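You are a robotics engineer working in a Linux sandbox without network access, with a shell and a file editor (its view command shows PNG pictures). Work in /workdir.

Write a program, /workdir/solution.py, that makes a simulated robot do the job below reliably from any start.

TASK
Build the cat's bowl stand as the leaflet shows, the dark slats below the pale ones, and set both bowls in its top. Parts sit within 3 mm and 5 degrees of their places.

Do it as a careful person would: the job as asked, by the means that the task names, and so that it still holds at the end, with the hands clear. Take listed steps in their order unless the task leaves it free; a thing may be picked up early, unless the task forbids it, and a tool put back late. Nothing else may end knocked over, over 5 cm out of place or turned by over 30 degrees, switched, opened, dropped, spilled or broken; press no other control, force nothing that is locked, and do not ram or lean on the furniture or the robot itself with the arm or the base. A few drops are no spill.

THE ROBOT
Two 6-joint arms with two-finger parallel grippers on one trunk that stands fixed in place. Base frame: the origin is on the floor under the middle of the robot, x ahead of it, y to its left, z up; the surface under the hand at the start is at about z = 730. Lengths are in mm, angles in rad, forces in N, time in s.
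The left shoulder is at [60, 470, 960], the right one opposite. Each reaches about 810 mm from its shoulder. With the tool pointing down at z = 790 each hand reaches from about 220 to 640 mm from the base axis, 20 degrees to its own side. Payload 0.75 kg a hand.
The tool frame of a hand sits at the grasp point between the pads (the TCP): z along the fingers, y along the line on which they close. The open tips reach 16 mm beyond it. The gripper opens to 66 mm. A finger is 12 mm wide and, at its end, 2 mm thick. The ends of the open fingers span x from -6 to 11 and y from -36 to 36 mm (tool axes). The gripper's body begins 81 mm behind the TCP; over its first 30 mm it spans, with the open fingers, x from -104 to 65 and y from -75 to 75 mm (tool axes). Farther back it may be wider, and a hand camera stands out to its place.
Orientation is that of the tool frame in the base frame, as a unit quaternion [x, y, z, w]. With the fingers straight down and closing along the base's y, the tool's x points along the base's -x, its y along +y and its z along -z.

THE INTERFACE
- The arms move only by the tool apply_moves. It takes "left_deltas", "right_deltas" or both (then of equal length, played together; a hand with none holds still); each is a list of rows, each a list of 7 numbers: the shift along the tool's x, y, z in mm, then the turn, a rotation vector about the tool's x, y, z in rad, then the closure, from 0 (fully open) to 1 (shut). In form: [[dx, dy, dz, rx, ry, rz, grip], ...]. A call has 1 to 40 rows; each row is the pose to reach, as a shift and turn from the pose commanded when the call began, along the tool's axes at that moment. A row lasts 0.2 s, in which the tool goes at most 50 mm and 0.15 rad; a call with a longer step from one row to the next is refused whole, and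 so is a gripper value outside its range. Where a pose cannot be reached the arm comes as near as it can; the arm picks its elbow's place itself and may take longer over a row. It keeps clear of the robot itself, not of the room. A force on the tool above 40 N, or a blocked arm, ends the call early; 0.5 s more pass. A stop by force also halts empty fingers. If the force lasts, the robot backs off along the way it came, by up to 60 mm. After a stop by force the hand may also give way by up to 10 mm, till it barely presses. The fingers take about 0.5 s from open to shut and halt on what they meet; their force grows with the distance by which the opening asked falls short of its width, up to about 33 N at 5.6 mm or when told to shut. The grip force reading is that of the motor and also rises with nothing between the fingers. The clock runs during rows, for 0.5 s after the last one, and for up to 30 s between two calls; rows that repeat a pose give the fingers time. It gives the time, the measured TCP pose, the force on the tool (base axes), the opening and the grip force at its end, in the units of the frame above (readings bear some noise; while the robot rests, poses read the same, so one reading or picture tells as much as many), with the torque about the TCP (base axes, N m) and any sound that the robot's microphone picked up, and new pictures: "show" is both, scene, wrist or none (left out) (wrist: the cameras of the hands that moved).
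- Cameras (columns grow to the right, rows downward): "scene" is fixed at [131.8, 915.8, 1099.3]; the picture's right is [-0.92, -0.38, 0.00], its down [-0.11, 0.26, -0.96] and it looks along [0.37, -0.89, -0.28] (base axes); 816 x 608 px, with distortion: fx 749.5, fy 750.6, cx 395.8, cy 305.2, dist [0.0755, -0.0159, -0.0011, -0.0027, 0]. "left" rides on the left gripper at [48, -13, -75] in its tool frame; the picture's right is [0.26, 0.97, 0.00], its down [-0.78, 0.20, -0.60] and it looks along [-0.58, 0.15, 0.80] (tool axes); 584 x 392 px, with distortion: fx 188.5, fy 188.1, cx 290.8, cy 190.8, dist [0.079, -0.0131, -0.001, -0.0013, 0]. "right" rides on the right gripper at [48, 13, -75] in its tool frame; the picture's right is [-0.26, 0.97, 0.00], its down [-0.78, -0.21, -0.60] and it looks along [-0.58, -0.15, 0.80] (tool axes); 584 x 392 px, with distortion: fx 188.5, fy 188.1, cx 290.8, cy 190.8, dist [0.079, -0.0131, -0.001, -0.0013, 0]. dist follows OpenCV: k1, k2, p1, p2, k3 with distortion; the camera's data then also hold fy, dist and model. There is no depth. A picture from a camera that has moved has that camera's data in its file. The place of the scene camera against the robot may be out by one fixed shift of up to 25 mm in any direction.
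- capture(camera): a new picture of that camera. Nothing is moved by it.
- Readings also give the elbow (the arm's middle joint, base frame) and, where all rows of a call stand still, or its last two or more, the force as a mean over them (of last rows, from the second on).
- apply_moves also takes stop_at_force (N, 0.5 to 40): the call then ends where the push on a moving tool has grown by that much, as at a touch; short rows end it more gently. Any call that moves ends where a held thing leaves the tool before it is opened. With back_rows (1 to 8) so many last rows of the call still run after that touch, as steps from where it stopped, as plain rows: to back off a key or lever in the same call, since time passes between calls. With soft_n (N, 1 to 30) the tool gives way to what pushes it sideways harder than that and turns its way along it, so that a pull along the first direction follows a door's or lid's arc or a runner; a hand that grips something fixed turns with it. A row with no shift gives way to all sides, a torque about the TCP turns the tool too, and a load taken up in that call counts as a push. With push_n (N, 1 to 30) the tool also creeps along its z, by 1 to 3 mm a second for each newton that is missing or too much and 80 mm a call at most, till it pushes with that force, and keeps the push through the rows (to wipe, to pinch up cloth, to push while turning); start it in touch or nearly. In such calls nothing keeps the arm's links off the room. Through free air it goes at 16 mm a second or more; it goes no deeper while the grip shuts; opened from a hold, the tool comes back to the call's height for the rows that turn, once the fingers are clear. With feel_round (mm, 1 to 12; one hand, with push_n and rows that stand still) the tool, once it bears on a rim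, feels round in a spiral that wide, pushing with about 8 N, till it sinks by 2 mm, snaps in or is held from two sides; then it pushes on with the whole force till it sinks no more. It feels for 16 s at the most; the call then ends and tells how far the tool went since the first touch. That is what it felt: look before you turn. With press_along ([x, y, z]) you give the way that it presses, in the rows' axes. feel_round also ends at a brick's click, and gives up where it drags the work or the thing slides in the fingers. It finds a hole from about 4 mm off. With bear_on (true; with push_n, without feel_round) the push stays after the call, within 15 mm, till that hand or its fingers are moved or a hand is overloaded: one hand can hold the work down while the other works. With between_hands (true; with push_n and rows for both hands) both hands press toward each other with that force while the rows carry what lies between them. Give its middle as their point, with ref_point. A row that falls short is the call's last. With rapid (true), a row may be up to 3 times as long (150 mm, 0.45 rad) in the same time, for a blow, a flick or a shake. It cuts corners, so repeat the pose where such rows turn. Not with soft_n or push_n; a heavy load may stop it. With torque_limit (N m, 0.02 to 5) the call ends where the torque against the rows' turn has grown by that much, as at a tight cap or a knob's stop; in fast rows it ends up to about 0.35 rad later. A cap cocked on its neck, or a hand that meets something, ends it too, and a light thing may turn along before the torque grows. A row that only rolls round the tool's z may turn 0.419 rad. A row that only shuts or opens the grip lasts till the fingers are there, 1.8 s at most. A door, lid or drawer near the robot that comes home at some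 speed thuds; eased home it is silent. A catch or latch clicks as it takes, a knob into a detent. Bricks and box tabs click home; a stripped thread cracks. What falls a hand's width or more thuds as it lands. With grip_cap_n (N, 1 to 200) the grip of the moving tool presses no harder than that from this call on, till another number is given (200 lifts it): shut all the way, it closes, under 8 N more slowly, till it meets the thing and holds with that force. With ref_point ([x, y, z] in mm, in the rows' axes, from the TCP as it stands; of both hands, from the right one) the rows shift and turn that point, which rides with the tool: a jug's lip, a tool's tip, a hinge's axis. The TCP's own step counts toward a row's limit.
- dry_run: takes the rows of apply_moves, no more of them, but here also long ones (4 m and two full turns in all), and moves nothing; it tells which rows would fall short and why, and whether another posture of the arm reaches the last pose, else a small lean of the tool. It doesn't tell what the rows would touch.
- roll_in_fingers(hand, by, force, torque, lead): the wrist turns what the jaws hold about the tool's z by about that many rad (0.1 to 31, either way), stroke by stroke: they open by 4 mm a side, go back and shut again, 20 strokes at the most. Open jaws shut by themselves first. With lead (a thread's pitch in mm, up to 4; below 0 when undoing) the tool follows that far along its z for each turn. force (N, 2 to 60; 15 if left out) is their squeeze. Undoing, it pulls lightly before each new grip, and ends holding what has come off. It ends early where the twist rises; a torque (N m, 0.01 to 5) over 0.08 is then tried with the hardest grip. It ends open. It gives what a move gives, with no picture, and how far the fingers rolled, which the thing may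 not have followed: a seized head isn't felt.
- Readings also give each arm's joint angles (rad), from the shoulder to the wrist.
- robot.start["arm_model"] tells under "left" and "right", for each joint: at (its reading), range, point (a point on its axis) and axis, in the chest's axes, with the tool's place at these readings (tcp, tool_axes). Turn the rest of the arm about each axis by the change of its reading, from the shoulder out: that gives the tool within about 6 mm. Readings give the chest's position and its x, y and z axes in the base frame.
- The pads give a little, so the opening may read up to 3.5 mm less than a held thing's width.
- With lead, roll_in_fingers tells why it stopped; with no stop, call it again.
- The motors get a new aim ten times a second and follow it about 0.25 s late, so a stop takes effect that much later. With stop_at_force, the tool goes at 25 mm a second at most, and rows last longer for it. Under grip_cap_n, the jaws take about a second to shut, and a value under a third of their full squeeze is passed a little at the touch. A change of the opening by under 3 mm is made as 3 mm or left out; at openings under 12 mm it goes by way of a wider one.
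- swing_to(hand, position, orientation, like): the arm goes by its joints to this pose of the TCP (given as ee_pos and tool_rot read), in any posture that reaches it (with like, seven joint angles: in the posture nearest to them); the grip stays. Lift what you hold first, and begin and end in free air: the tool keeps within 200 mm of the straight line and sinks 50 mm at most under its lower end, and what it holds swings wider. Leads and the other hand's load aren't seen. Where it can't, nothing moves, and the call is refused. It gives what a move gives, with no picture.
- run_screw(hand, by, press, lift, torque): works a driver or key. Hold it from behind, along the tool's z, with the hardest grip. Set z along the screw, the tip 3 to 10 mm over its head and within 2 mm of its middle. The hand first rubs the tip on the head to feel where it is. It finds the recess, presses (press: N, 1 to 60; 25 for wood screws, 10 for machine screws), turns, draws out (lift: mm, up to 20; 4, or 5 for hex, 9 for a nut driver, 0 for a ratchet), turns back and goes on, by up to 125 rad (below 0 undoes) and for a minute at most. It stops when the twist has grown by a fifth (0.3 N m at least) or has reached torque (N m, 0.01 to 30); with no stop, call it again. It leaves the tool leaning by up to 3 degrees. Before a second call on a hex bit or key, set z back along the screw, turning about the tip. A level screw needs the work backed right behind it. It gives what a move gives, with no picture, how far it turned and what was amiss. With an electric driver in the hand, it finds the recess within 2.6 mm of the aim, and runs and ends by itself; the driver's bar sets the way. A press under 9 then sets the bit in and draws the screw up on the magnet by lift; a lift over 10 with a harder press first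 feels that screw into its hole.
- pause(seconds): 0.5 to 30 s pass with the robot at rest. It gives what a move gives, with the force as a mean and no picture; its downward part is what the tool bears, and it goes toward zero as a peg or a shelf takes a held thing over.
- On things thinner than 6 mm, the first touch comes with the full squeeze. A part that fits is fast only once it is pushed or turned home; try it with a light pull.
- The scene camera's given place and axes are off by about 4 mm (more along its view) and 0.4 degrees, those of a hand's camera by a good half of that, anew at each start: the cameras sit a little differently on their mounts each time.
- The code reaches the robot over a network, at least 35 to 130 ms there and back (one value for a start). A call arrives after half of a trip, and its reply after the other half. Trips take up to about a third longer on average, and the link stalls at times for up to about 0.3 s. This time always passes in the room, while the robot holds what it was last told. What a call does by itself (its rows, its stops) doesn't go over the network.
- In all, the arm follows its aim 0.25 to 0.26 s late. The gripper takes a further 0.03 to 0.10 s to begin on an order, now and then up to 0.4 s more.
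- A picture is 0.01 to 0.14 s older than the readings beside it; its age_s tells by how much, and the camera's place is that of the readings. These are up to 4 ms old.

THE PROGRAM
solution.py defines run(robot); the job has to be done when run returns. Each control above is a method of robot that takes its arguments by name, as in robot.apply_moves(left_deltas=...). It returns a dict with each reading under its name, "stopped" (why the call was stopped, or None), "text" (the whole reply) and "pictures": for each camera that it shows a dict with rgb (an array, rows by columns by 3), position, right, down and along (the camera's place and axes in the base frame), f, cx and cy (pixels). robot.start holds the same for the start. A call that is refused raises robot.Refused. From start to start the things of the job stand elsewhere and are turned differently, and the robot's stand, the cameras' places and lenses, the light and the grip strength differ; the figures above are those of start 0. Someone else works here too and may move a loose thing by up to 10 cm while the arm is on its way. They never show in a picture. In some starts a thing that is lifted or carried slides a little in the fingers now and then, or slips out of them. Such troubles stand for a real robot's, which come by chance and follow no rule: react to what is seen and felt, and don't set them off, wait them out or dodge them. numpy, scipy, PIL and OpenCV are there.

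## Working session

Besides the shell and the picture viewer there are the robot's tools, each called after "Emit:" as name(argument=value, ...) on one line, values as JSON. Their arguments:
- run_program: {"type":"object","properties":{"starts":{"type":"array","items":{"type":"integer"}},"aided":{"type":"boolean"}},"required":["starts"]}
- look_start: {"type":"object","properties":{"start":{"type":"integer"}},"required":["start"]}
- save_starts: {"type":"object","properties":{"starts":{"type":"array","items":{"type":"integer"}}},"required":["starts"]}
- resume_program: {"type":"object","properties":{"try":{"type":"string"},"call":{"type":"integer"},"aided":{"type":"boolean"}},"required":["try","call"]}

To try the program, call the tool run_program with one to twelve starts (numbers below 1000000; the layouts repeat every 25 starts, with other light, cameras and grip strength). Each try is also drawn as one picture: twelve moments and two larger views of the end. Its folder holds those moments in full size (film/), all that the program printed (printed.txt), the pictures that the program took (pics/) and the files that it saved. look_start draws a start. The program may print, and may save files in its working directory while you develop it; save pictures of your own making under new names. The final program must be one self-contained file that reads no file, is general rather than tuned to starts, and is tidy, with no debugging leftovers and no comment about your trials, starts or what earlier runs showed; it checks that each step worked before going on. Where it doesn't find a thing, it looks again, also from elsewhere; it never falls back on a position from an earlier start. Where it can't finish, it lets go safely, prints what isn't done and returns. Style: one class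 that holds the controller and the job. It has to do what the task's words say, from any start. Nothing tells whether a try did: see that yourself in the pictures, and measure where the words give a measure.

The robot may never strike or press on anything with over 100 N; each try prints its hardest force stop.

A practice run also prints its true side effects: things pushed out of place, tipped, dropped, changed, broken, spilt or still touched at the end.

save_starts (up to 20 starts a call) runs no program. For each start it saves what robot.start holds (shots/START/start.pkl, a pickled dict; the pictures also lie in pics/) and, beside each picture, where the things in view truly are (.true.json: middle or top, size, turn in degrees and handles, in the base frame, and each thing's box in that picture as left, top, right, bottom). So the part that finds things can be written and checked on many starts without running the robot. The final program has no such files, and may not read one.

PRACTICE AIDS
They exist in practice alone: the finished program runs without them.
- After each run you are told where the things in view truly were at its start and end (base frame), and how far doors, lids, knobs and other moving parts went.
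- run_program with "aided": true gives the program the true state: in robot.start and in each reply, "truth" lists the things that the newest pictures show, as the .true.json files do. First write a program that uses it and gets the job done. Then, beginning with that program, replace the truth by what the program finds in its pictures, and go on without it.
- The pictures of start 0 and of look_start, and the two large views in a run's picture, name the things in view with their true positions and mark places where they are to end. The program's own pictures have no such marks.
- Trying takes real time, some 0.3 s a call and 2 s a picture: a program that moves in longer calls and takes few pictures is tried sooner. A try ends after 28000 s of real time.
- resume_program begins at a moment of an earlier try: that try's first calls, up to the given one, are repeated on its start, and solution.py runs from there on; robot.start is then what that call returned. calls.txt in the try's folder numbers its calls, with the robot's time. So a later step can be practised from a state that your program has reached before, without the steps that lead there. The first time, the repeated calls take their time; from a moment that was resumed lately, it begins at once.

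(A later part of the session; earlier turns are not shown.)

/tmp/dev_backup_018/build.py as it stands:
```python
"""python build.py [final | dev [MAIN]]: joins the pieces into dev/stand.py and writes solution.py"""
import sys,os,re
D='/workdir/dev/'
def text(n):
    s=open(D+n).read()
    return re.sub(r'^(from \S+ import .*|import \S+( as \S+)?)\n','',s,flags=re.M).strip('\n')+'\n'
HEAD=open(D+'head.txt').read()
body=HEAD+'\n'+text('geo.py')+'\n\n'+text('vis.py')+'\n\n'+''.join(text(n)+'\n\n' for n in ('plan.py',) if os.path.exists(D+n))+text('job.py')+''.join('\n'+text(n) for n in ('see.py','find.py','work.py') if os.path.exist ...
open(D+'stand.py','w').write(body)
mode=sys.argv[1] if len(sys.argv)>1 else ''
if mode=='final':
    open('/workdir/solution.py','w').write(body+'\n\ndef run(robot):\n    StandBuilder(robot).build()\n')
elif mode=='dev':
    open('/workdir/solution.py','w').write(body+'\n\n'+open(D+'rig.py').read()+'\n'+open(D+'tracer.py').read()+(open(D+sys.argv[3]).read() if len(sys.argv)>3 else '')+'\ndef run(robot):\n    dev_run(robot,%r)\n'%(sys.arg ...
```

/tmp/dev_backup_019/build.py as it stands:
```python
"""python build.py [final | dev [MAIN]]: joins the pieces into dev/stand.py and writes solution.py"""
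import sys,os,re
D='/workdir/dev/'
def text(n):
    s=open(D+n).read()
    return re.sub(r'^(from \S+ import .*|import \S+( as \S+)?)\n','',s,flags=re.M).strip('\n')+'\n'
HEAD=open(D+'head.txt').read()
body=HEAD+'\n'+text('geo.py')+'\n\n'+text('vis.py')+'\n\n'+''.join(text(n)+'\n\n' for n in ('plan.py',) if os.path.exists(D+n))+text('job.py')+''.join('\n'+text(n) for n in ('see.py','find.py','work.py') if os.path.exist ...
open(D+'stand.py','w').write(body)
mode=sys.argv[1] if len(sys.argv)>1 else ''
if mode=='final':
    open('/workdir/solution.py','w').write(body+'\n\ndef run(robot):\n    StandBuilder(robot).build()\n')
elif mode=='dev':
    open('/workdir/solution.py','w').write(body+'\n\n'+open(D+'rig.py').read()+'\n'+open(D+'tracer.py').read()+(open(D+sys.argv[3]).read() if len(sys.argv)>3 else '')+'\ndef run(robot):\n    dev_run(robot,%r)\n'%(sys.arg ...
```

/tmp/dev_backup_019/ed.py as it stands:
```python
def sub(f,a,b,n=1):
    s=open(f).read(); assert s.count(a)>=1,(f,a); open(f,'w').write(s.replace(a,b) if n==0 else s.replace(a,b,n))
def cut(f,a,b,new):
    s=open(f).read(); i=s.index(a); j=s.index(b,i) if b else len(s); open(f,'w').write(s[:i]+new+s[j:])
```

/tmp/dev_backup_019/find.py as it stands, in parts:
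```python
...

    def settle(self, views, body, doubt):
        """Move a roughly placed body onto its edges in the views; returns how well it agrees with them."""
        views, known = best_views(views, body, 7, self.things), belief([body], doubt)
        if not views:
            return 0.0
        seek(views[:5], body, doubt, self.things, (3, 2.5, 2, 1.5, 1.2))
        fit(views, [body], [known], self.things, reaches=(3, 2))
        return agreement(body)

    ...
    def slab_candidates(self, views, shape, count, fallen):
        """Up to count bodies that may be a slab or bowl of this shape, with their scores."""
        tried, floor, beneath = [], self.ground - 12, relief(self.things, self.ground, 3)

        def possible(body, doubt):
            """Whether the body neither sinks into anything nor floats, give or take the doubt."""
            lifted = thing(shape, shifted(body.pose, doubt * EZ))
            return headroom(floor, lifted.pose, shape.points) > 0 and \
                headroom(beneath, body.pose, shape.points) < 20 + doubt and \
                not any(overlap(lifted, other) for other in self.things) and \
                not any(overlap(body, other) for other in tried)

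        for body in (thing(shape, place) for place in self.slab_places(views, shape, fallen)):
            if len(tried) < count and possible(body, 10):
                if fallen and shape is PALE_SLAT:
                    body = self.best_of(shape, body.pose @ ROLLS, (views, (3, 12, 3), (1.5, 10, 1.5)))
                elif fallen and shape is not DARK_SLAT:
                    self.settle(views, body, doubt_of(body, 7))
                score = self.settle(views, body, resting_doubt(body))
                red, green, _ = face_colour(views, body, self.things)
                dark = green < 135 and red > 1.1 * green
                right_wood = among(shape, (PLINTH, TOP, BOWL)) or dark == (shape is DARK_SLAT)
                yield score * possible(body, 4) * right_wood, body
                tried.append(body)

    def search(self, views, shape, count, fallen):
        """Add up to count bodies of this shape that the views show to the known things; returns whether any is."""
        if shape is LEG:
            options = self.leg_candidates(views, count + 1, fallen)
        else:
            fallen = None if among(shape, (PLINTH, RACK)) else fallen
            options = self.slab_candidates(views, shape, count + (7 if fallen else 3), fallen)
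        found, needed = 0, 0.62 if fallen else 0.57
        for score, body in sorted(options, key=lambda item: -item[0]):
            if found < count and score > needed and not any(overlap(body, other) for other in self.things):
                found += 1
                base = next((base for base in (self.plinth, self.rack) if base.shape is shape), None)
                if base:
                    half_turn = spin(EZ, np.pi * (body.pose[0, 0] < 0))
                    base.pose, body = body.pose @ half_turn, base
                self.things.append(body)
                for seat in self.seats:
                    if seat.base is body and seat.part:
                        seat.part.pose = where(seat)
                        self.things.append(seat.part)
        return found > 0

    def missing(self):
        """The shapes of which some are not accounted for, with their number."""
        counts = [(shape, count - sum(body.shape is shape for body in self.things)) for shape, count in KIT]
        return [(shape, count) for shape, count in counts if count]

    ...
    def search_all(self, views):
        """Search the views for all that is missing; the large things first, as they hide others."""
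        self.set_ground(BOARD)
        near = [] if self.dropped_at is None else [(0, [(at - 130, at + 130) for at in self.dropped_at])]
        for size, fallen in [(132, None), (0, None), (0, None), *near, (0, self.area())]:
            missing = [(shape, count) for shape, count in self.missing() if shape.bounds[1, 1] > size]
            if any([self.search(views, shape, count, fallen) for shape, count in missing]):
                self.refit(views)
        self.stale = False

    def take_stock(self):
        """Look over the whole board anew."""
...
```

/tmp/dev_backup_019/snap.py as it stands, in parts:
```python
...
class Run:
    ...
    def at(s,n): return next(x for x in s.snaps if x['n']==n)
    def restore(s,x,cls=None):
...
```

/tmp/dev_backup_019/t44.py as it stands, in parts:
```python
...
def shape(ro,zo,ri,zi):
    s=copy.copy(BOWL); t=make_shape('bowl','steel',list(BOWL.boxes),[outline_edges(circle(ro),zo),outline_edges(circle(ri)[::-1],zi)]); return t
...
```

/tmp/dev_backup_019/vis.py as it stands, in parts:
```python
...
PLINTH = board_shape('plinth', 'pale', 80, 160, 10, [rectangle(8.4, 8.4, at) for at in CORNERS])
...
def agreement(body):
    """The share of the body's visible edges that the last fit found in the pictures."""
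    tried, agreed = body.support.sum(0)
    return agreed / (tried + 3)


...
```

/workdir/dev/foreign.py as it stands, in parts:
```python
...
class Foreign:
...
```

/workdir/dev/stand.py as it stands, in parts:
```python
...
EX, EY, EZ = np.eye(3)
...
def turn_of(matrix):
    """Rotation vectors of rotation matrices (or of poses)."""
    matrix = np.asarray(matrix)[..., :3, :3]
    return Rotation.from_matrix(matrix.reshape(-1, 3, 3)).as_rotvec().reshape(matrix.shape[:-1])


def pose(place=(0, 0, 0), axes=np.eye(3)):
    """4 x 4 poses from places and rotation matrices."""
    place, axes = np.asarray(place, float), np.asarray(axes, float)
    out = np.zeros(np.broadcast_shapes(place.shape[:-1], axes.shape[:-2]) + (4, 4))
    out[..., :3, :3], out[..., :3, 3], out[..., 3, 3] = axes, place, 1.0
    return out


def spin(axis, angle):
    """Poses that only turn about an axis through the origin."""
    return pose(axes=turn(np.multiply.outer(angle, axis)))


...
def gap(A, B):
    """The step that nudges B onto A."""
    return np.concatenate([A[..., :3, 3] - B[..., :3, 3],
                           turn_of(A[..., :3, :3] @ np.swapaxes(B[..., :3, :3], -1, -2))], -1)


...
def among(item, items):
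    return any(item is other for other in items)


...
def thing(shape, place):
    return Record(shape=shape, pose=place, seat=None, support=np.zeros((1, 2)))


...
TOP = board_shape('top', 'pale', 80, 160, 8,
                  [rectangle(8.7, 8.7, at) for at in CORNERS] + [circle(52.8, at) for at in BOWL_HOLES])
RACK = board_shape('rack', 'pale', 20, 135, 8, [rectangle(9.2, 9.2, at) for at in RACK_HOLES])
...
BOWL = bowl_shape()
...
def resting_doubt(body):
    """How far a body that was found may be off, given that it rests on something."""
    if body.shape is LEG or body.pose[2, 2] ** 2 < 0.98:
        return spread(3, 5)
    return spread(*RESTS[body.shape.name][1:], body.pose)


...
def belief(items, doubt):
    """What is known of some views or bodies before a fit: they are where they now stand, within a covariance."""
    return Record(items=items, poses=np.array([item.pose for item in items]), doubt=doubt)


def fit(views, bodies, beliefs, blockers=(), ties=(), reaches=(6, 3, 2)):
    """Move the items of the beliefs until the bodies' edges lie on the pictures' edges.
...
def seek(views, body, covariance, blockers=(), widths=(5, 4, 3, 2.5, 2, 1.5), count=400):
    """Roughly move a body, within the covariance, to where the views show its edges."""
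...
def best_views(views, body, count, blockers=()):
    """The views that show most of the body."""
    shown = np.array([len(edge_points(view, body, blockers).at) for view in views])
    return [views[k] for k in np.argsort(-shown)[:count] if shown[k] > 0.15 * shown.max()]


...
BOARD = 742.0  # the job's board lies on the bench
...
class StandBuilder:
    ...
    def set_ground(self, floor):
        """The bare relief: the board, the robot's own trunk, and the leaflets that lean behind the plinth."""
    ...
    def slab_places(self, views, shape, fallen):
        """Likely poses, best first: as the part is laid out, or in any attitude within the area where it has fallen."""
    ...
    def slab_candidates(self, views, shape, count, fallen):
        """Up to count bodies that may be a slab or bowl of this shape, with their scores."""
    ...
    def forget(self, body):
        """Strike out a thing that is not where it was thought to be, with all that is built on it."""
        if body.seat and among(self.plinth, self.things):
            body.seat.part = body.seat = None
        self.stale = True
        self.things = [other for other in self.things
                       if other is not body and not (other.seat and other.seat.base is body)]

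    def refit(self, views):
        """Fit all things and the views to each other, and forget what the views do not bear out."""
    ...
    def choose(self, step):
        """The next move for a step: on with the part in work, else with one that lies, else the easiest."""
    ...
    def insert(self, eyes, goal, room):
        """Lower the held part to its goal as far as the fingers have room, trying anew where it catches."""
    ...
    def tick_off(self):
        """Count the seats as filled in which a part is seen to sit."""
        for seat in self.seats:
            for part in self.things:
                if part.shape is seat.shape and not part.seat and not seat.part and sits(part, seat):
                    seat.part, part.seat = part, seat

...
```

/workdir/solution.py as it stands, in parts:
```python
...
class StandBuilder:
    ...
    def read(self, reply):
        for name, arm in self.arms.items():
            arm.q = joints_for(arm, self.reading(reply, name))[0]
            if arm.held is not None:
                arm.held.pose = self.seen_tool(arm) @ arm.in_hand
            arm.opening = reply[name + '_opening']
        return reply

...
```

View /workdir/v/a.png

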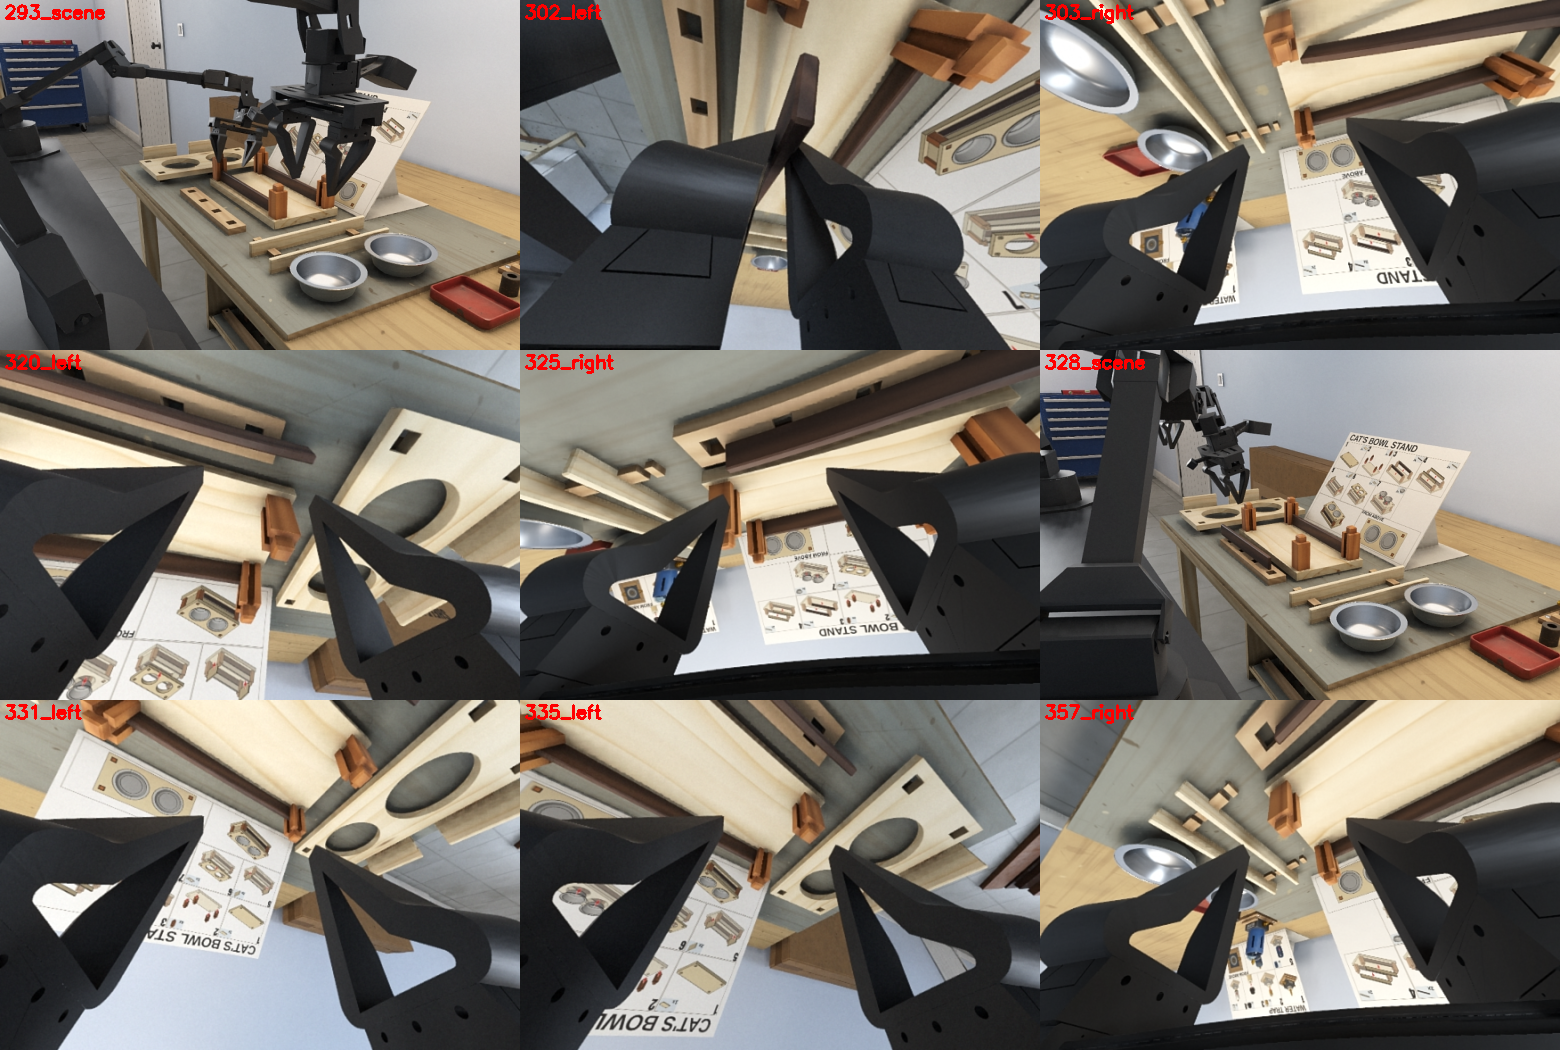

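```bash
cd /workdir/dev && export OMP_NUM_THREADS=1 OPENBLAS_NUM_THREADS=1 && grep -n "^def sweep" -A52 vis.py && grep -n "RESTS\|^KIT" -A2 vis.py | head -30; grep -n "^def agreement" -A14 vis.py; grep -n "^def resting_doubt" -A10 vis.py; grep -n "^def doubt_of" -A8 vis.py; grep -n "^def best_views" -A12 vis.py; cat > t59.py <<'EOF'
from foreign import *
r=Run('021_start106'); F=Foreign(r,'020_start106')
b,views,part=r.restore(r.at(245)); b.tp=None
b.forget(b.plinth); b.forget(part); b.rounds=1
ns=[331,333,335,337,339,341,343,346,348,350,352,355,357,359,362,364,366,368,370,372,374]
V=F.views(b,ns); b.refit(V); b.set_ground(BOARD)
for k,p in enumerate(b.slab_places(V,PLINTH,None)[:8]): print(p[:3,3].round(),np.degrees(turn_of(p)[2]).round(1))
for s,o in b.slab_candidates(V,PLINTH,4,None): print(s,agreement(o),o.pose[:3,3].round(),np.degrees(turn_of(o.pose)).round(1),o.support.round().tolist())
EOF
time python t59.py
```

```text
521:def sweep(views, shape, heights, area, turns, count, cell=2.5, width=2.0):
522-    """The likeliest poses, best first, of a shape in one of these turns whose upper face lies within these heights."""
523-    xs, ys = np.arange(*area[0], cell), np.arange(*area[1], cell)
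524-    pad = int(np.linalg.norm(shape.bounds[1]) / cell) + 2
525-    volume = np.pad(edge_volume(views, xs, ys, heights, shape.kind == 'pale', width), [(0, 0)] * 2 + [(pad, pad)] * 2)
526-    best, best_turn, best_height = np.zeros((3, len(xs), len(ys)), np.float32)
527-    for index, attitude in enumerate(turns):
528-        points, ways = upper_outline(shape, attitude)
529-        lowest = points[:, 2].min()
530-        layers = np.abs((points[:, 2:] - lowest) - (heights - heights[0])).argmin(1)
531-        sunk = min(np.searchsorted(heights - heights[0], lowest - carry(attitude, shape.points)[:, 2].min() - 10),
532-                   len(heights) - layers.max() - 1)
533-        layers += sunk
534-        total = np.zeros((len(heights) - layers.max(), len(xs), len(ys)), np.uint16)
535-        for (i, j), layer, way in zip(np.round(points[:, :2] / cell).astype(int) + pad, layers, ways):
536-            total += volume[way, layer:layer + len(total), i:i + len(xs), j:j + len(ys)]
537-        score = total.max(0) / np.float32(len(points))
538-        better = score > best
539-        best[better], best_turn[better] = score[better], index
540-        best_height[better] = heights[total[:, better].argmax(0) + sunk] - lowest
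541-    peaks = np.argwhere(best >= cv2.dilate(best, np.ones((9, 9), np.uint8)))
542-    peaks = peaks[np.argsort(-best[tuple(peaks.T)])[:count]]
543-    return [pose([xs[i], ys[j], best_height[i, j]]) @ turns[int(best_turn[i, j])] for i, j in peaks]
544-
545-
546-def seek(views, body, covariance, blockers=(), widths=(5, 4, 3, 2.5, 2, 1.5), count=400):
547-    """Roughly move a body, within the covariance, to where the views show its edges."""
548-    parts = [(view, template(view, body, blockers, 90)) for view in views]
549-
550-    def score(steps, width):
551-        poses, total = nudge(body.pose, steps), np.zeros(len(steps))
552-        for view, part in parts:
553-            if len(part[0]):
554-                near, seen = match(view, inverse(view.pose @ view.mount) @ poses, *part, width)
555-                total += np.sum(near + 0.35 * ~seen, 1)
556-        return total
557-
558-    body.pose = nudge(body.pose, anneal(score, covariance, widths, count))
559-
560-
561-def best_views(views, body, count, blockers=()):
562-    """The views that show most of the body."""
563-    shown = np.array([len(edge_points(view, body, blockers).at) for view in views])
564-    return [views[k] for k in np.argsort(-shown)[:count] if shown[k] > 0.15 * shown.max()]
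565-
566-
567-def face_colour(views, body, blockers=()):
568-    """The median colour of a slab's upper face."""
569-    local = np.stack(np.meshgrid(*[np.linspace(-0.6, 0.6, 5)] * 3), -1).reshape(-1, 3)
570-    up = np.argmax(np.abs(body.pose[2, :3]))
571-    local[:, up] = np.sign(body.pose[2, up])
572-    points, colours = carry(body.pose, local * body.shape.bounds[1]), [np.zeros((1, 3))]
573-    for view in views:
119:KIT = ((PLINTH, 1), (RACK, 1), (TOP, 1), (LEG, 4), (DARK_SLAT, 2), (PALE_SLAT, 2), (PANEL, 2), (BOWL, 2))
120-# How each stands as it is laid out: the height of its upper face, and how far its place and turn may be off.
121:RESTS = {'plinth': (23, (4, 4, 0.5), (0.2, 0.2, 2)),
122-         'rack': (16, (4, 4, 1), (0.3, 0.3, 2)),
123-         'top': (34, (4, 4, 2), (1, 1, 2)),
--
145:    return spread(*RESTS[body.shape.name][1:], body.pose)
146-
147-
662:def agreement(body):
663-    """The share of the body's visible edges that the last fit found in the pictures."""
664-    tried, agreed = body.support.sum(0)
665-    return agreed / (tried + 3)
666-
667-
668-def merit(body):
669-    """How much the pictures spoke for the body's pose in the last fit."""
670-    tried, agreed = body.support.sum(0)
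671-    return agreed - 0.5 * tried
672-
673-
674-# ---------------------------------------------------------------- the gripper
675-# Sections of a finger: z, then its span in x and (outward from the pad) in y.
676-
141:def resting_doubt(body):
142-    """How far a body that was found may be off, given that it rests on something."""
143-    if body.shape is LEG or body.pose[2, 2] ** 2 < 0.98:
144-        return spread(3, 5)
145-    return spread(*RESTS[body.shape.name][1:], body.pose)
146-
147-
148-def doubt_of(body, distance):
149-    """The covariance of a body whose corners may be off by about this distance."""
150-    half = np.ptp(body.shape.points, axis=0) / 2
151-    return spread(distance, np.degrees(distance / np.maximum(np.sqrt(half @ half - half ** 2), 35)), body.pose)
148:def doubt_of(body, distance):
149-    """The covariance of a body whose corners may be off by about this distance."""
150-    half = np.ptp(body.shape.points, axis=0) / 2
151-    return spread(distance, np.degrees(distance / np.maximum(np.sqrt(half @ half - half ** 2), 35)), body.pose)
152-
153-
154-def inside(points, body, margin=0.0):
155-    """Which points lie in the body, widened by the margin."""
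156-    inner = carry(inverse(body.pose), points)[:, None]
561:def best_views(views, body, count, blockers=()):
562-    """The views that show most of the body."""
563-    shown = np.array([len(edge_points(view, body, blockers).at) for view in views])
564-    return [views[k] for k in np.argsort(-shown)[:count] if shown[k] > 0.15 * shown.max()]
565-
566-
567-def face_colour(views, body, blockers=()):
568-    """The median colour of a slab's upper face."""
569-    local = np.stack(np.meshgrid(*[np.linspace(-0.6, 0.6, 5)] * 3), -1).reshape(-1, 3)
570-    up = np.argmax(np.abs(body.pose[2, :3]))
571-    local[:, up] = np.sign(body.pose[2, up])
572-    points, colours = carry(body.pose, local * body.shape.bounds[1]), [np.zeros((1, 3))]
573-    for view in views:
#245 FORGET plinth [552.  83. 755.] 0.00
#245 FORGET dark slat [492.  82. 781.] 0.00
[510. 385. 755.] 90.6
[497.  93. 755.] 0.0
[522.  93. 755.] 179.4
[495.   5. 755.] 179.4
[492. -65. 755.] 179.4
[495. 120. 755.] 0.0
[522.   5. 755.] 179.4
[497.  65. 755.] 0.0
0.0 0.4645437931411619 [496.  93. 755.] [ 0.  -0.2 -1.2] [[133.0, 48.0], [116.0, 54.0], [107.0, 48.0], [99.0, 55.0], [100.0, 48.0], [92.0, 42.0], [95.0, 51.0]]
real	0m4.347s
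user	0m4.139s
sys	0m0.281s
```

```bash
cd /workdir/dev && sed -n 1,140p vis.py; grep -n "^def fit" -A62 vis.py; grep -n "^def aim" -A22 vis.py
```

```text
from types import SimpleNamespace as Record
import cv2
from scipy.spatial import cKDTree
from geo import *

# ---------------------------------------------------------------- shapes
# A shape has boxes (what it hides), hulls (what it may touch) and edges (what a camera sees
# of it). An edge is a row of its two ends and the outward normals of the faces that meet at it.


def box(x, y, z):
    return np.array([x, y, z], float).T


def outline_edges(corners, z, side=1):
    """Edges round a level face that looks up (side 1) or down; a hole runs clockwise."""
    a = np.column_stack([corners, np.full(len(corners), z)])
    b = np.roll(a, -1, 0)
    return np.stack([a, b, np.tile(side * EZ, (len(a), 1)), unit(np.cross(b - a, EZ))], 1)


def upright_edges(corners, low, high):
    ring = outline_edges(corners, low)
    return np.stack([ring[:, 0], ring[:, 0] + (high - low) * EZ, ring[:, 3], np.roll(ring[:, 3], 1, 0)], 1)


def prism_edges(corners, low, high):
    return np.concatenate([outline_edges(corners, high), outline_edges(corners, low, -1),
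                           upright_edges(corners, low, high)])


def rectangle(x, y, at=(0, 0)):
    return np.array([[x, y], [-x, y], [-x, -y], [x, -y]]) + at


def circle(radius, at=(0, 0), count=48):
    angle = np.arange(count) * 2 * np.pi / count
    return radius * np.column_stack([np.cos(angle), np.sin(angle)]) + at


def box_points(span, spacing=1e3):
    """Points on the faces of a box; its corners, if they may lie far apart."""
    grid = np.stack(np.meshgrid(*[np.linspace(a, b, int((b - a) / spacing) + 2) for a, b in span.T]), -1).reshape(-1, 3)
    return grid[(grid[:, None] == span).any((1, 2))]


def make_shape(name, kind, boxes, edges, hulls=None, bevel=0.0):
    pieces, lines = [], []
    for line, (a, b, first, second) in enumerate(np.concatenate(edges) if edges else ()):
        cuts = np.linspace(a, b, int(np.ceil(np.linalg.norm(b - a) / 32)) + 1)
        pieces += [(p, q, first, second) for p, q in zip(cuts, cuts[1:])]
        lines += [line] * (len(cuts) - 1)
    boxes = np.array(boxes)
    return Record(name=name, kind=kind, bevel=bevel, boxes=boxes, edges=np.array(pieces), lines=np.array(lines),
                  hulls=hulls or [box_points(b) for b in boxes],
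                  bounds=np.array([boxes[:, 0].min(0), boxes[:, 1].max(0)]),
                  points=np.vstack(hulls or [box_points(b, 14) for b in boxes]))


def board_shape(name, kind, x, y, z, holes=(), bevel=0.0):
    """A slab about its middle, with half sizes x, y, z and holes in its upper face."""
    return make_shape(name, kind, [box((-x, x), (-y, y), (-z, z))],
                      [prism_edges(rectangle(x, y), -z, z)] + [outline_edges(h[::-1], z) for h in holes], bevel=bevel)


def leg_shape(half=14.0, tenon=8.0, groove=4.6, body=32.0, end=47.0, chamfer=2.4):
    """Upright about its middle, with the grooves in its +x and +y faces."""
    section = np.array([(half, half), (groove, half), (groove, tenon), (-groove, tenon), (-groove, half),
                        (-half, half), (-half, -half), (half, -half), (half, -groove), (tenon, -groove),
                        (tenon, groove), (half, groove)])
    square, tip, length = rectangle(tenon, tenon), rectangle(tenon - chamfer, tenon - chamfer), (-body, body)
    edges = prism_edges(section, -body, body)
    flush = np.isclose(np.abs(edges[:, :2, :2]).max((1, 2)), tenon) & (edges[:, 0, 2] == edges[:, 1, 2])
    return make_shape('leg', 'orange',
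                      [box((-half, tenon), (-half, tenon), length), box((-half, half), (-half, -groove), length),
                       box((-half, -groove), (-half, half), length), box((groove, half), (groove, half), length),
                       box((-tenon, tenon), (-tenon, tenon), (chamfer - end, end - chamfer)),
                       box((chamfer - tenon, tenon - chamfer), (chamfer - tenon, tenon - chamfer), (-end, end))],
                      [edges[~flush],
                       upright_edges(square, body, end - chamfer), upright_edges(square, chamfer - end, -body),
                       outline_edges(square, end - chamfer), outline_edges(square, chamfer - end, -1),
                       outline_edges(tip, end), outline_edges(tip, -end, -1)],
                      [box_points(box((-half, half), (-half, half), (z, z + 8))) for z in np.arange(-body, body, 8)] +
                      [box_points(box((-tenon, tenon), (-tenon, tenon), z)) for z in ((-end, -body), (body, end))])


def bowl_shape(outer=57.6, bead=0.7, base=39.0, height=39.0):
    """About the middle of the bead that runs round its flange."""
    rim = outline_edges(circle(outer), bead)
    return make_shape('bowl', 'steel',
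                      [box((-x, x), (-y, y), (-height, -2)) for x, y in ((base, 18), (18, base), (31, 31))],
                      [rim, outline_edges(circle(BOWL_MOUTH)[::-1], -1)],
                      [np.vstack([rim[:, 0], outline_edges(circle(base), -height)[:, 0]])])


def solid(*boxes):
    """A shape that only hides and hinders."""
    return make_shape('link', 'plain', [box(*b) for b in boxes], [])


def thing(shape, place):
    return Record(shape=shape, pose=place, seat=None, support=np.zeros((1, 2)))


# The kit, in mm. The long sides of plinth, top, rack, slats and panels run along their y.
CORNERS = rectangle(60.0, 140.0)
BOWL_HOLES = np.array([(0, -66.0), (0, 66.0)])
BOWL_MOUTH = 48.6
RACK_HOLES = np.array([(0, y) for y in (-108.0, -36.0, 36.0, 108.0)])
PLINTH = board_shape('plinth', 'pale', 80, 160, 10, [rectangle(8.4, 8.4, at) for at in CORNERS])
TOP = board_shape('top', 'pale', 80, 160, 8,
                  [rectangle(8.7, 8.7, at) for at in CORNERS] + [circle(52.8, at) for at in BOWL_HOLES])
RACK = board_shape('rack', 'pale', 20, 135, 8, [rectangle(9.2, 9.2, at) for at in RACK_HOLES])
LEG = leg_shape()
PALE_SLAT = board_shape('pale slat', 'pale', 4, 130.5, 16, bevel=1.2)
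DARK_SLAT = board_shape('dark slat', 'dark', 4, 130.5, 16, bevel=1.5)
PANEL = board_shape('end panel', 'pale', 4, 50.5, 31.5, bevel=1.2)
BOWL = bowl_shape()
KIT = ((PLINTH, 1), (RACK, 1), (TOP, 1), (LEG, 4), (DARK_SLAT, 2), (PALE_SLAT, 2), (PANEL, 2), (BOWL, 2))
# How each stands as it is laid out: the height of its upper face, and how far its place and turn may be off.
RESTS = {'plinth': (23, (4, 4, 0.5), (0.2, 0.2, 2)),
         'rack': (16, (4, 4, 1), (0.3, 0.3, 2)),
         'top': (34, (4, 4, 2), (1, 1, 2)),
         'pale slat': (31, (2.5, 10, 1.5), (0.7, 1.5, 1.5)),
         'dark slat': (31, (2.5, 10, 1.5), (0.7, 1.5, 1.5)),
         'end panel': (62, (2.5, 5, 1.5), (1, 2, 3)),
         'bowl': (39, (6, 6, 5), (10, 10, 0.1))}
# How each may lie after a fall, in degrees: its headings, pitches and rolls.
FALLS = {'top': (range(0, 180, 5), range(-30, 31, 6), range(-30, 31, 10)),
         'pale slat': (range(0, 180, 4), range(-32, 33, 4), range(0, 180, 45)),
         'end panel': (range(0, 180, 9), range(-30, 31, 10), range(0, 180, 15)),
         'bowl': ([0], range(-36, 37, 9), range(-36, 37, 9))}
ROLLS = spin(EY, rad(np.arange(0, 180, 30)))


def attitudes(headings, pitches=(0,), rolls=(0,)):
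    turns = spin(EZ, rad(headings))[:, None, None] @ spin(EX, rad(pitches))[:, None] @ spin(EY, rad(rolls))
    return turns.reshape(-1, 4, 4)


339:def fit(views, bodies, beliefs, blockers=(), ties=(), reaches=(6, 3, 2)):
340-    """Move the items of the beliefs until the bodies' edges lie on the pictures' edges.
341-
342-    A tie (view, body, pose, covariance) draws a body to a pose in that view's frame. Leaves in each belief
343-    the doubt that is left, and in each body its support: per view, the points tried and those that agree.
344-    """
345-    loose = [item for known in beliefs for item in known.items]
346-    slot = {id(item): slice(6 * k, 6 * k + 6) for k, item in enumerate(loose)}
347-    firmness = block_diag(np.zeros((0, 0)), *[np.linalg.inv(known.doubt) for known in beliefs])
348-    blockers = list(bodies) + [b for b in blockers if not among(b, bodies)]
349-    for reach in reaches:
350-        pairs = [(view, body, edge_points(view, body, blockers)) for view in views for body in bodies]
351-        pairs = [(view, body, find_steps(view, body, found, reach)) for view, body, found in pairs if len(found.at)]
352-        for view, body, found in pairs:
353-            found.weight = np.where(crowded(found), 0.2, 1.0) * np.minimum(found.size / 5, 1) * \
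354-                np.where(found.rim | (body.shape.bevel == 0), 1.0, 0.4)
355-        for width in np.maximum(reach * np.array([0.6, 0.45, 0.3, 0.22, 0.22]), 0.5):
356-            normal = firmness.copy()
357-            pull = firmness @ np.ravel([gap(place, item.pose) for known in beliefs
358-                                        for place, item in zip(known.poses, known.items)])
359-
360-            def add(parts, weight, error):
361-                parts = [(slot[id(item)], slope) for item, slope in parts if id(item) in slot]
362-                for rows, slope in parts:
363-                    weighted = slope.T * weight if weight.ndim == 1 else slope.T @ weight
364-                    pull[rows] += weighted @ error
365-                    for columns, other in parts:
366-                        normal[rows, columns] += weighted @ other
367-
368-            for view, body, held, doubt in ties:
369-                back = np.kron(np.eye(2), view.pose[:3, :3].T)
370-                lever = leverage(body.pose[:3, 3] - view.pose[:3, 3])
371-                error = gap(held, inverse(view.pose) @ body.pose)
372-                add([(body, back), (view, -back @ lever)], np.linalg.inv(doubt), error)
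373-            for view, body, found in pairs:
374-                world = carry(body.pose, found.points)
375-                moved = np.sum((pixels(view, world + np.vstack([np.zeros(3), 0.01 * np.eye(3)])[:, None]) - found.at)
376-                               * found.across, -1) / found.zoom
377-                slope = np.clip((moved[1:] - moved[0]).T / 0.01, -20, 20)
378-                errors = found.offset - moved[0][:, None]
379-                belief = found.strength * np.exp(-0.5 * (errors / width) ** 2)
380-                total = belief.sum(1)
381-                found.error = (belief * errors).sum(1) / np.maximum(total, 1e-9)
382-                found.agree = total / (total + 0.25)
383-                found.slopes = [(body, np.hstack([slope, np.cross(world - body.pose[:3, 3], slope)])),
384-                                (view, -np.hstack([slope, np.cross(world - view.pose[:3, 3], slope)]))]
385-                # The points of one edge share an error, so together they count for no more than that allows.
386-                weight, line = found.weight * found.agree / width ** 2, body.shape.lines[found.row]
387-                shared = (0.25 ** 2 + (found.scale * (0.22 + 0.2 * body.shape.bevel)) ** 2) / found.zoom ** 2
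388-                add(found.slopes, weight / (1 + np.bincount(line, weight * shared)[line]), found.error)
389-            step = np.linalg.solve(normal, pull)
390-            for item in loose:
391-                item.pose = nudge(item.pose, step[slot[id(item)]])
392-    for body in bodies:
393-        body.support = np.zeros((len(views), 2))
394-    for view, body, found in pairs:
395-        agreed = found.weight @ np.minimum(found.agree / 0.65, 1)
396-        body.support[[view is other for other in views]] = found.weight.sum(), agreed
397-    left = np.linalg.inv(normal)
398-    for known in beliefs:
399-        rows = slice(slot[id(known.items[0])].start, slot[id(known.items[-1])].stop)
400-        known.left = left[rows, rows]
401-
462:def aim(view, bodies, covariance, widths=(8, 6, 5, 4, 3, 2.5, 2, 1.5)):
463-    """Roughly find the pose of a view, near where it is believed to be, from known bodies."""
464-    parts = [(body, template(view, body, bodies, 120)) for body in bodies]
465-    points = np.vstack([carry(body.pose, part[0]) for body, part in parts])
466-    along = np.vstack([part[1] @ body.pose[:3, :3].T for body, part in parts])
467-    signed = np.concatenate([part[2] for _, part in parts])
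468-
469-    def score(steps, width):
470-        near, seen = match(view, inverse(nudge(view.pose, steps) @ view.mount), points, along, signed, width)
471-        return np.sum(near + 0.35 * ~seen, 1)
472-
473-    if len(points):
474-        view.pose = nudge(view.pose, anneal(score, covariance, widths))
475-
476-
477-def unexplained(view, bodies):
478-    """The view without the edges of the bodies that are known."""
479-    covered = np.zeros(view.free.shape, np.uint8)
480-    for body in bodies:
481-        u, v = np.round(edge_points(view, body, bodies, 2.0).at).astype(int).T
482-        covered[v, u] = 1
483-    rest = Record(**vars(view))
484-    rest.free, rest.distances = view.free * (cv2.dilate(covered, np.ones((4, 4), np.uint8)) == 0), None
```

```bash
cd /workdir/dev && export OMP_NUM_THREADS=1 OPENBLAS_NUM_THREADS=1 && cat > /tmp/e6.py <<'EOF'
import sys; sys.path.insert(0,'/workdir/dev')
from ed import *
sub('find.py','''    def settle(self, views, body, doubt):
        """Move a roughly placed body onto its edges in the views; returns how well it agrees with them."""
        views, known = best_views(views, body, 7, self.things), belief([body], doubt)
        if not views:
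            return 0.0
        seek(views[:5], body, doubt, self.things, (3, 2.5, 2, 1.5, 1.2))
        fit(views, [body], [known], self.things, reaches=(3, 2))
''','''    def settle(self, views, body, doubt, on_it=()):
        """Move a roughly placed body onto its edges in the views; returns how well it agrees with them."""
        others = [*self.things, *on_it]
        views, known = best_views(views, body, 7, others), belief([body], doubt)
        if not views:
            return 0.0
        seek(views[:5], body, doubt, others, (3, 2.5, 2, 1.5, 1.2))
        fit(views, [body], [known], others, reaches=(3, 2))
''')
sub('find.py','''    def search(self, views, shape, count, fallen):''','''    def plinth_candidates(self, views):
        """Bodies that may be the plinth after it was moved, with their scores; what is built has come along."""
        for place in self.slab_places(views, PLINTH, None)[:15]:
            body = thing(PLINTH, place @ spin(EZ, np.pi * (place[0, 0] < 0)))
            built = [thing(seat.shape, body.pose @ seat.local) for seat in self.seats if seat.part]
            yield self.settle(views, body, resting_doubt(body), built), body

    def search(self, views, shape, count, fallen):''')
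sub('find.py','''        else:
            fallen = None if among(shape, (PLINTH, RACK)) else fallen
''','''        elif shape is PLINTH:
            options = self.plinth_candidates(views)
        else:
            fallen = None if shape is RACK else fallen
''')
sub('find.py','among(shape, (PLINTH, TOP, BOWL)) or dark','among(shape, (TOP, BOWL)) or dark')
sub('find.py','''            missing = [(shape, count) for shape, count in self.missing() if shape.bounds[1, 1] > size]
            if any([self.search(views, shape, count, fallen) for shape, count in missing]):
                self.refit(views)
''','''            missing = [(shape, count) for shape, count in self.missing() if shape.bounds[1, 1] > size]
            if any([self.search(views, shape, count, fallen) for shape, count in missing]):
                self.refit(views)
            if not among(self.plinth, self.things):
                break
''')
EOF
python /tmp/e6.py && python build.py && cat > t59.py <<'EOF'
from foreign import *
r=Run('021_start106'); F=Foreign(r,'020_start106')
b,views,part=r.restore(r.at(245)); b.tp=None
b.forget(b.plinth); b.forget(part); b.rounds=1
ns=[331,333,335,337,339,341,343,346,348,350,352,355,357,359,362,364,366,368,370,372,374]
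V=F.views(b,ns); b.refit(V); b.set_ground(BOARD)
for s,o in b.plinth_candidates(V): print(round(s,2),o.pose[:3,3].round(),np.degrees(turn_of(o.pose)).round(1))
b.search_all(V); b.tick_off()
step=next(s for s in b.steps if not all(x.part for x in s))
m=b.choose(step); print(m.arm.name,m.cost,m.goal.name)
EOF
cat > t60.py <<'EOF'
"""forget the plinth at each later search of some runs, and find it again"""
from snap import *
for name in sys.argv[1:]:
    r=Run(name)
    for x in [x for x in r.snaps if x['kind']=='search'][1:]:
        b,V,_=r.restore(x); b.p=lambda *a:None; T=b.plinth.pose; n=sum(bool(s.part) for s in b.seats); b.forget(b.plinth); t=time.time()
        C=sorted(b.plinth_candidates(V),key=lambda c:-c[0])
        print(name,x['n'],'seated',n,' '.join('%.2f%s'%(s,gap(o.pose,T)[:2].round().astype(int)) for s,o in C[:5]),'%.0fs'%(time.time()-t),flush=True)
EOF
(python t59.py > /tmp/a1.txt 2>&1; python t60.py 019_start53 019_start54 019_start56 >> /tmp/a1.txt 2>&1) & (python t60.py 019_start58 019_start68 019_start76 019_start81 018_start68 > /tmp/a2.txt 2>&1); wait; cat /tmp/a1.txt /tmp/a2.txt
```

```text
#245 FORGET plinth [552.  83. 755.] 0.00
#245 FORGET dark slat [492.  82. 781.] 0.00
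0.64 [513. 383. 755.] [  0.1  -0.1 -89.1]
0.55 [500.  93. 755.] [-0.  -0.1 -1.2]
0.94 [523.  92. 755.] [ 0.1 -0.1 -1.2]
0.19 [495.  10. 755.] [-0.1  0.1 -2.6]
0.17 [490. -62. 755.] [-0.  -0.1 -0.7]
0.31 [489. 130. 756.] [0.1 0.  1.5]
0.59 [521.   5. 755.] [ 0.2 -0.2 -1.1]
0.21 [493.  81. 755.] [ 0.2 -0.1  2.9]
0.16 [491. -29. 755.] [ 0.1 -0.1 -1.4]
0.21 [ 483. -296.  756.] [ 0.   0.2 88.2]
0.31 [475. 389. 755.] [ -0.1  -0.3 -89.4]
0.42 [520. -59. 755.] [-0.1 -0.2 -1.4]
0.28 [488. 146. 755.] [-0.1  0.1  1.2]
0.17 [495.  36. 755.] [-0.1  0.1 -2.9]
0.06 [594. 305. 755.] [-0.1 -0.1  0.9]
#374 FOUND plinth[523, 92, 755]:0.92 leg[581, -49, 797]:0.83 leg[586, 231, 797]:0.83 leg[460, -47, 797]:0.87 leg[466, 234, 797]:0.85 dark slat[584, 91, 781]:0.87 dark slat[403, 116, 774]:0.84 MISSING []
left 0.9191520154557723 near dark slat
019_start53 266 seated 4 0.90[0 0] 0.69[  0 -33] 0.64[  0 -76] 0.64[ 0 78] 0.64[ 0 49] 4s
019_start53 518 seated 9 0.78[0 0] 0.62[-5  0] 0.54[ 0 67] 0.54[ 0 10] 0.51[22  0] 4s
019_start54 344 seated 5 0.90[0 0] 0.76[0 0] 0.69[  0 -33] 0.65[ 0 78] 0.64[  0 -80] 4s
019_start54 542 seated 6 0.87[0 0] 0.60[ 0 76] 0.59[0 0] 0.57[0 6] 0.53[23  0] 4s
019_start56 542 seated 10 0.79[0 0] 0.73[0 0] 0.72[0 0] 0.48[-48 307] 0.35[32  1] 4s
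019_start56 686 seated 12 0.58[0 0] 0.35[ 80 -79] 0.33[-10 -81] 0.33[-90   0] 0.29[-10  80] 4s
019_start58 196 seated 3 0.93[0 0] 0.66[ 1 78] 0.65[  0 -33] 0.64[  1 105] 0.63[ 0 50] 4s
019_start58 303 seated 4 0.86[0 0] 0.66[ 1 73] 0.65[  0 -33] 0.65[  0 -78] 0.62[ 0 12] 4s
019_start58 677 seated 12 0.68[0 0] 0.50[-164  -20] 0.46[-96 -24] 0.46[27  0] 0.45[-96   0] 4s
019_start68 396 seated 8 0.87[0 0] 0.61[-6  0] 0.53[-33 309] 0.46[-72 301] 0.35[31  0] 4s
019_start68 562 seated 10 0.71[0 0] 0.53[ 79 -81] 0.52[-5  0] 0.50[ 79 -80] 0.48[24  0] 4s
019_start76 622 seated 9 0.82[0 0] 0.69[-5  0] 0.64[ 0 35] 0.56[-35 298] 0.51[-6 21] 4s
019_start76 707 seated 10 0.87[0 0] 0.66[-5  0] 0.59[ 0 10] 0.58[25  0] 0.47[-39 297] 4s
019_start76 828 seated 12 0.65[0 0] 0.56[ 79 -80] 0.52[-163   24] 0.52[27  0] 0.51[-163   23] 4s
019_start81 246 seated 4 0.90[0 0] 0.72[  0 -30] 0.67[ 0 78] 0.66[ 0 49] 0.66[  0 -77] 4s
019_start81 410 seated 6 0.88[0 0] 0.81[0 0] 0.64[0 0] 0.59[-37   0] 0.54[-38 296] 4s
019_start81 675 seated 11 0.69[0 0] 0.56[ 80 -79] 0.55[-164   20] 0.52[-164   21] 0.49[-163  -24] 4s
018_start68 398 seated 8 0.89[0 0] 0.68[ 0 15] 0.66[0 0] 0.62[-33 300] 0.46[-72 301] 4s
018_start68 556 seated 9 0.40[ 79 -80] 0.38[-4  0] 0.37[1 0] 0.36[-10 -79] 0.31[23  0] 4s
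018_start68 602 seated 9 0.74[-5  0] 0.69[-5  0] 0.66[ 79 -80] 0.53[ -6 -10] 0.52[25  0] 4s
018_start68 646 seated 8 0.50[-95   1] 0.49[-5  1] 0.48[-96 -34] 0.47[ -5 -21] 0.46[-5  1] 4s
018_start68 692 seated 8 0.81[0 1] 0.55[21  1] 0.55[-6  1] 0.51[49  0] 0.48[ 79 -79] 4s
018_start68 738 seated 8 0.68[0 0] 0.56[  0 -29] 0.52[ 79 -80] 0.50[-3  2] 0.41[151  62] 4s
018_start68 782 seated 8 0.70[0 0] 0.62[0 0] 0.43[36  0] 0.36[-11 -80] 0.34[-92   2] 4s
018_start68 828 seated 8 0.79[0 1] 0.67[-5  1] 0.54[ 79 -80] 0.52[39 -1] 0.40[-10 -79] 4s
018_start68 874 seated 8 0.80[0 0] 0.75[-5  0] 0.58[ 80 -80] 0.44[-96   1] 0.43[-96  32] 4s
```

```bash
cd /workdir/runs && for r in 015 016 017 018 019 021; do grep -H "TROUBLE" ${r}_start*/trace.txt; done | sed 's/.*TROUBLE//' | sort | uniq -c | sort -rn; grep -H "does not sit right" 01[5-9]_start*/trace.txt; cat 020_start*/printed.txt | sort | uniq -c
```

```text
     40  no dark slat is found within reach
     29  the right hand was stopped: injected drop
     29  the left hand was stopped: injected drop
     21  no leg is found within reach
     12  no end panel is found within reach
      9  there is no clear way for the left hand
      8  no top is found within reach
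      7  no bowl is found within reach
      5  the fingers missed the dark slat
      4  the right hand was stopped: stopped in row 5 (right hand): the held thing left the tool; the commanded pose is now the measured one
      3  the near right leg does not sit right
      3  the near dark slat is out of reach with this grasp
      3  the far right leg does not go in
      2  the far dark slat is out of reach with this grasp
      2  the bowl is not where it was
      1  the right hand was stopped: stopped in row 8 (right hand): the held thing left the tool; the commanded pose is now the measured one
      1  the right hand was stopped: stopped in row 6 (right hand): the held thing left the tool; the commanded pose is now the measured one
      1  the rack is out of reach with this grasp
      1  the left hand was stopped: stopped in row 6 (left hand): the held thing left the tool; the commanded pose is now the measured one
      1  the left hand was stopped: stopped in row 5 (left hand): the held thing left the tool; the commanded pose is now the measured one
      1  the left hand was stopped: stopped in row 19 (left hand): the held thing left the tool; the commanded pose is now the measured one
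      1  the far right leg is out of reach with this grasp
      1  the far right leg does not sit right
      1  the far dark slat does not go in
016_start47/trace.txt:#167 TROUBLE the far right leg does not sit right
017_start53/trace.txt:#159 TROUBLE the near right leg does not sit right
017_start64/trace.txt:#253 TROUBLE the near right leg does not sit right
018_start53/trace.txt:#162 TROUBLE the near right leg does not sit right
      1 Not done: near dark slat, far pale slat, near pale slat, right end panel, left end panel, top, right bowl, left bowl
      1 Stopped because no dark slat is found within reach
      7 The stand is built and both bowls are in it.
      7 Trying anew, as no dark slat is found within reach
      1 Trying anew, as the near dark slat does not sit right
      1 Trying anew, as the plinth has been moved
      1 Trying anew, as the right hand was stopped: stopped in row 5 (right hand): the held thing left the tool; the commanded pose is now the measured one
```

```bash
cd /workdir/dev && export OMP_NUM_THREADS=1 OPENBLAS_NUM_THREADS=1 && cp -r /workdir/dev /tmp/dev_backup_022 2>/dev/null; cat t40.py | head -20; timeout 550 python t14.py 0 2>&1 | tail -22 | cut -c1-160; python build.py dev build && python -c "import ast;ast.parse(open('/workdir/solution.py').read())"; df -h /workdir | tail -1
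```

```text
"""t40.py RUN_startS...: replay the first survey, list candidate scores"""
from t9 import *
exec(open('tracer.py').read())
import stand
stand.SCAN[:]=stand.SCAN[:9] if sys.argv[1]<'016' else stand.SCAN
for run in sys.argv[1:]:
    R=Replay('/workdir/runs/'+run); R.L=R.L[:60]; out=[]; t=time.time()
    class M(StandBuilder):
        def leg_candidates(s,*a):
            o=list(super().leg_candidates(*a)); out.append('leg:'+','.join('%d'%(100*x) for x in sorted([x for x,_ in o])[::-1])); return o
        def slab_candidates(s,v,shape,c,f):
            o=list(super().slab_candidates(v,shape,c,f)); out.append(shape.name[:4]+'F'*bool(f)+':'+','.join('%d'%(100*x) for x in sorted([x for x,_ in o])[::-1][:c-2])); return o
        def forget(s,b): out.append('forget %s %.2f'%(b.shape.name,agreement(b))); super().forget(b)
    b=M(R)
    try: b.survey()
    except End as e: print('end',e)
    print(run[-7:],'%.0fs'%(time.time()-t),' '.join(out),[(a.name,n) for a,n in b.missing()],'min %.2f'%min(agreement(x) for x in b.things),flush=True)
0 14 
  far left leg 9.5: l [  5   0 -18] h97/l-37>h0/l52 
  far dark slat 11.0: r [  0 -70   1] h0/l4>h89/l4 rack
/dev/vda        252G   16G   66G  20% /
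```

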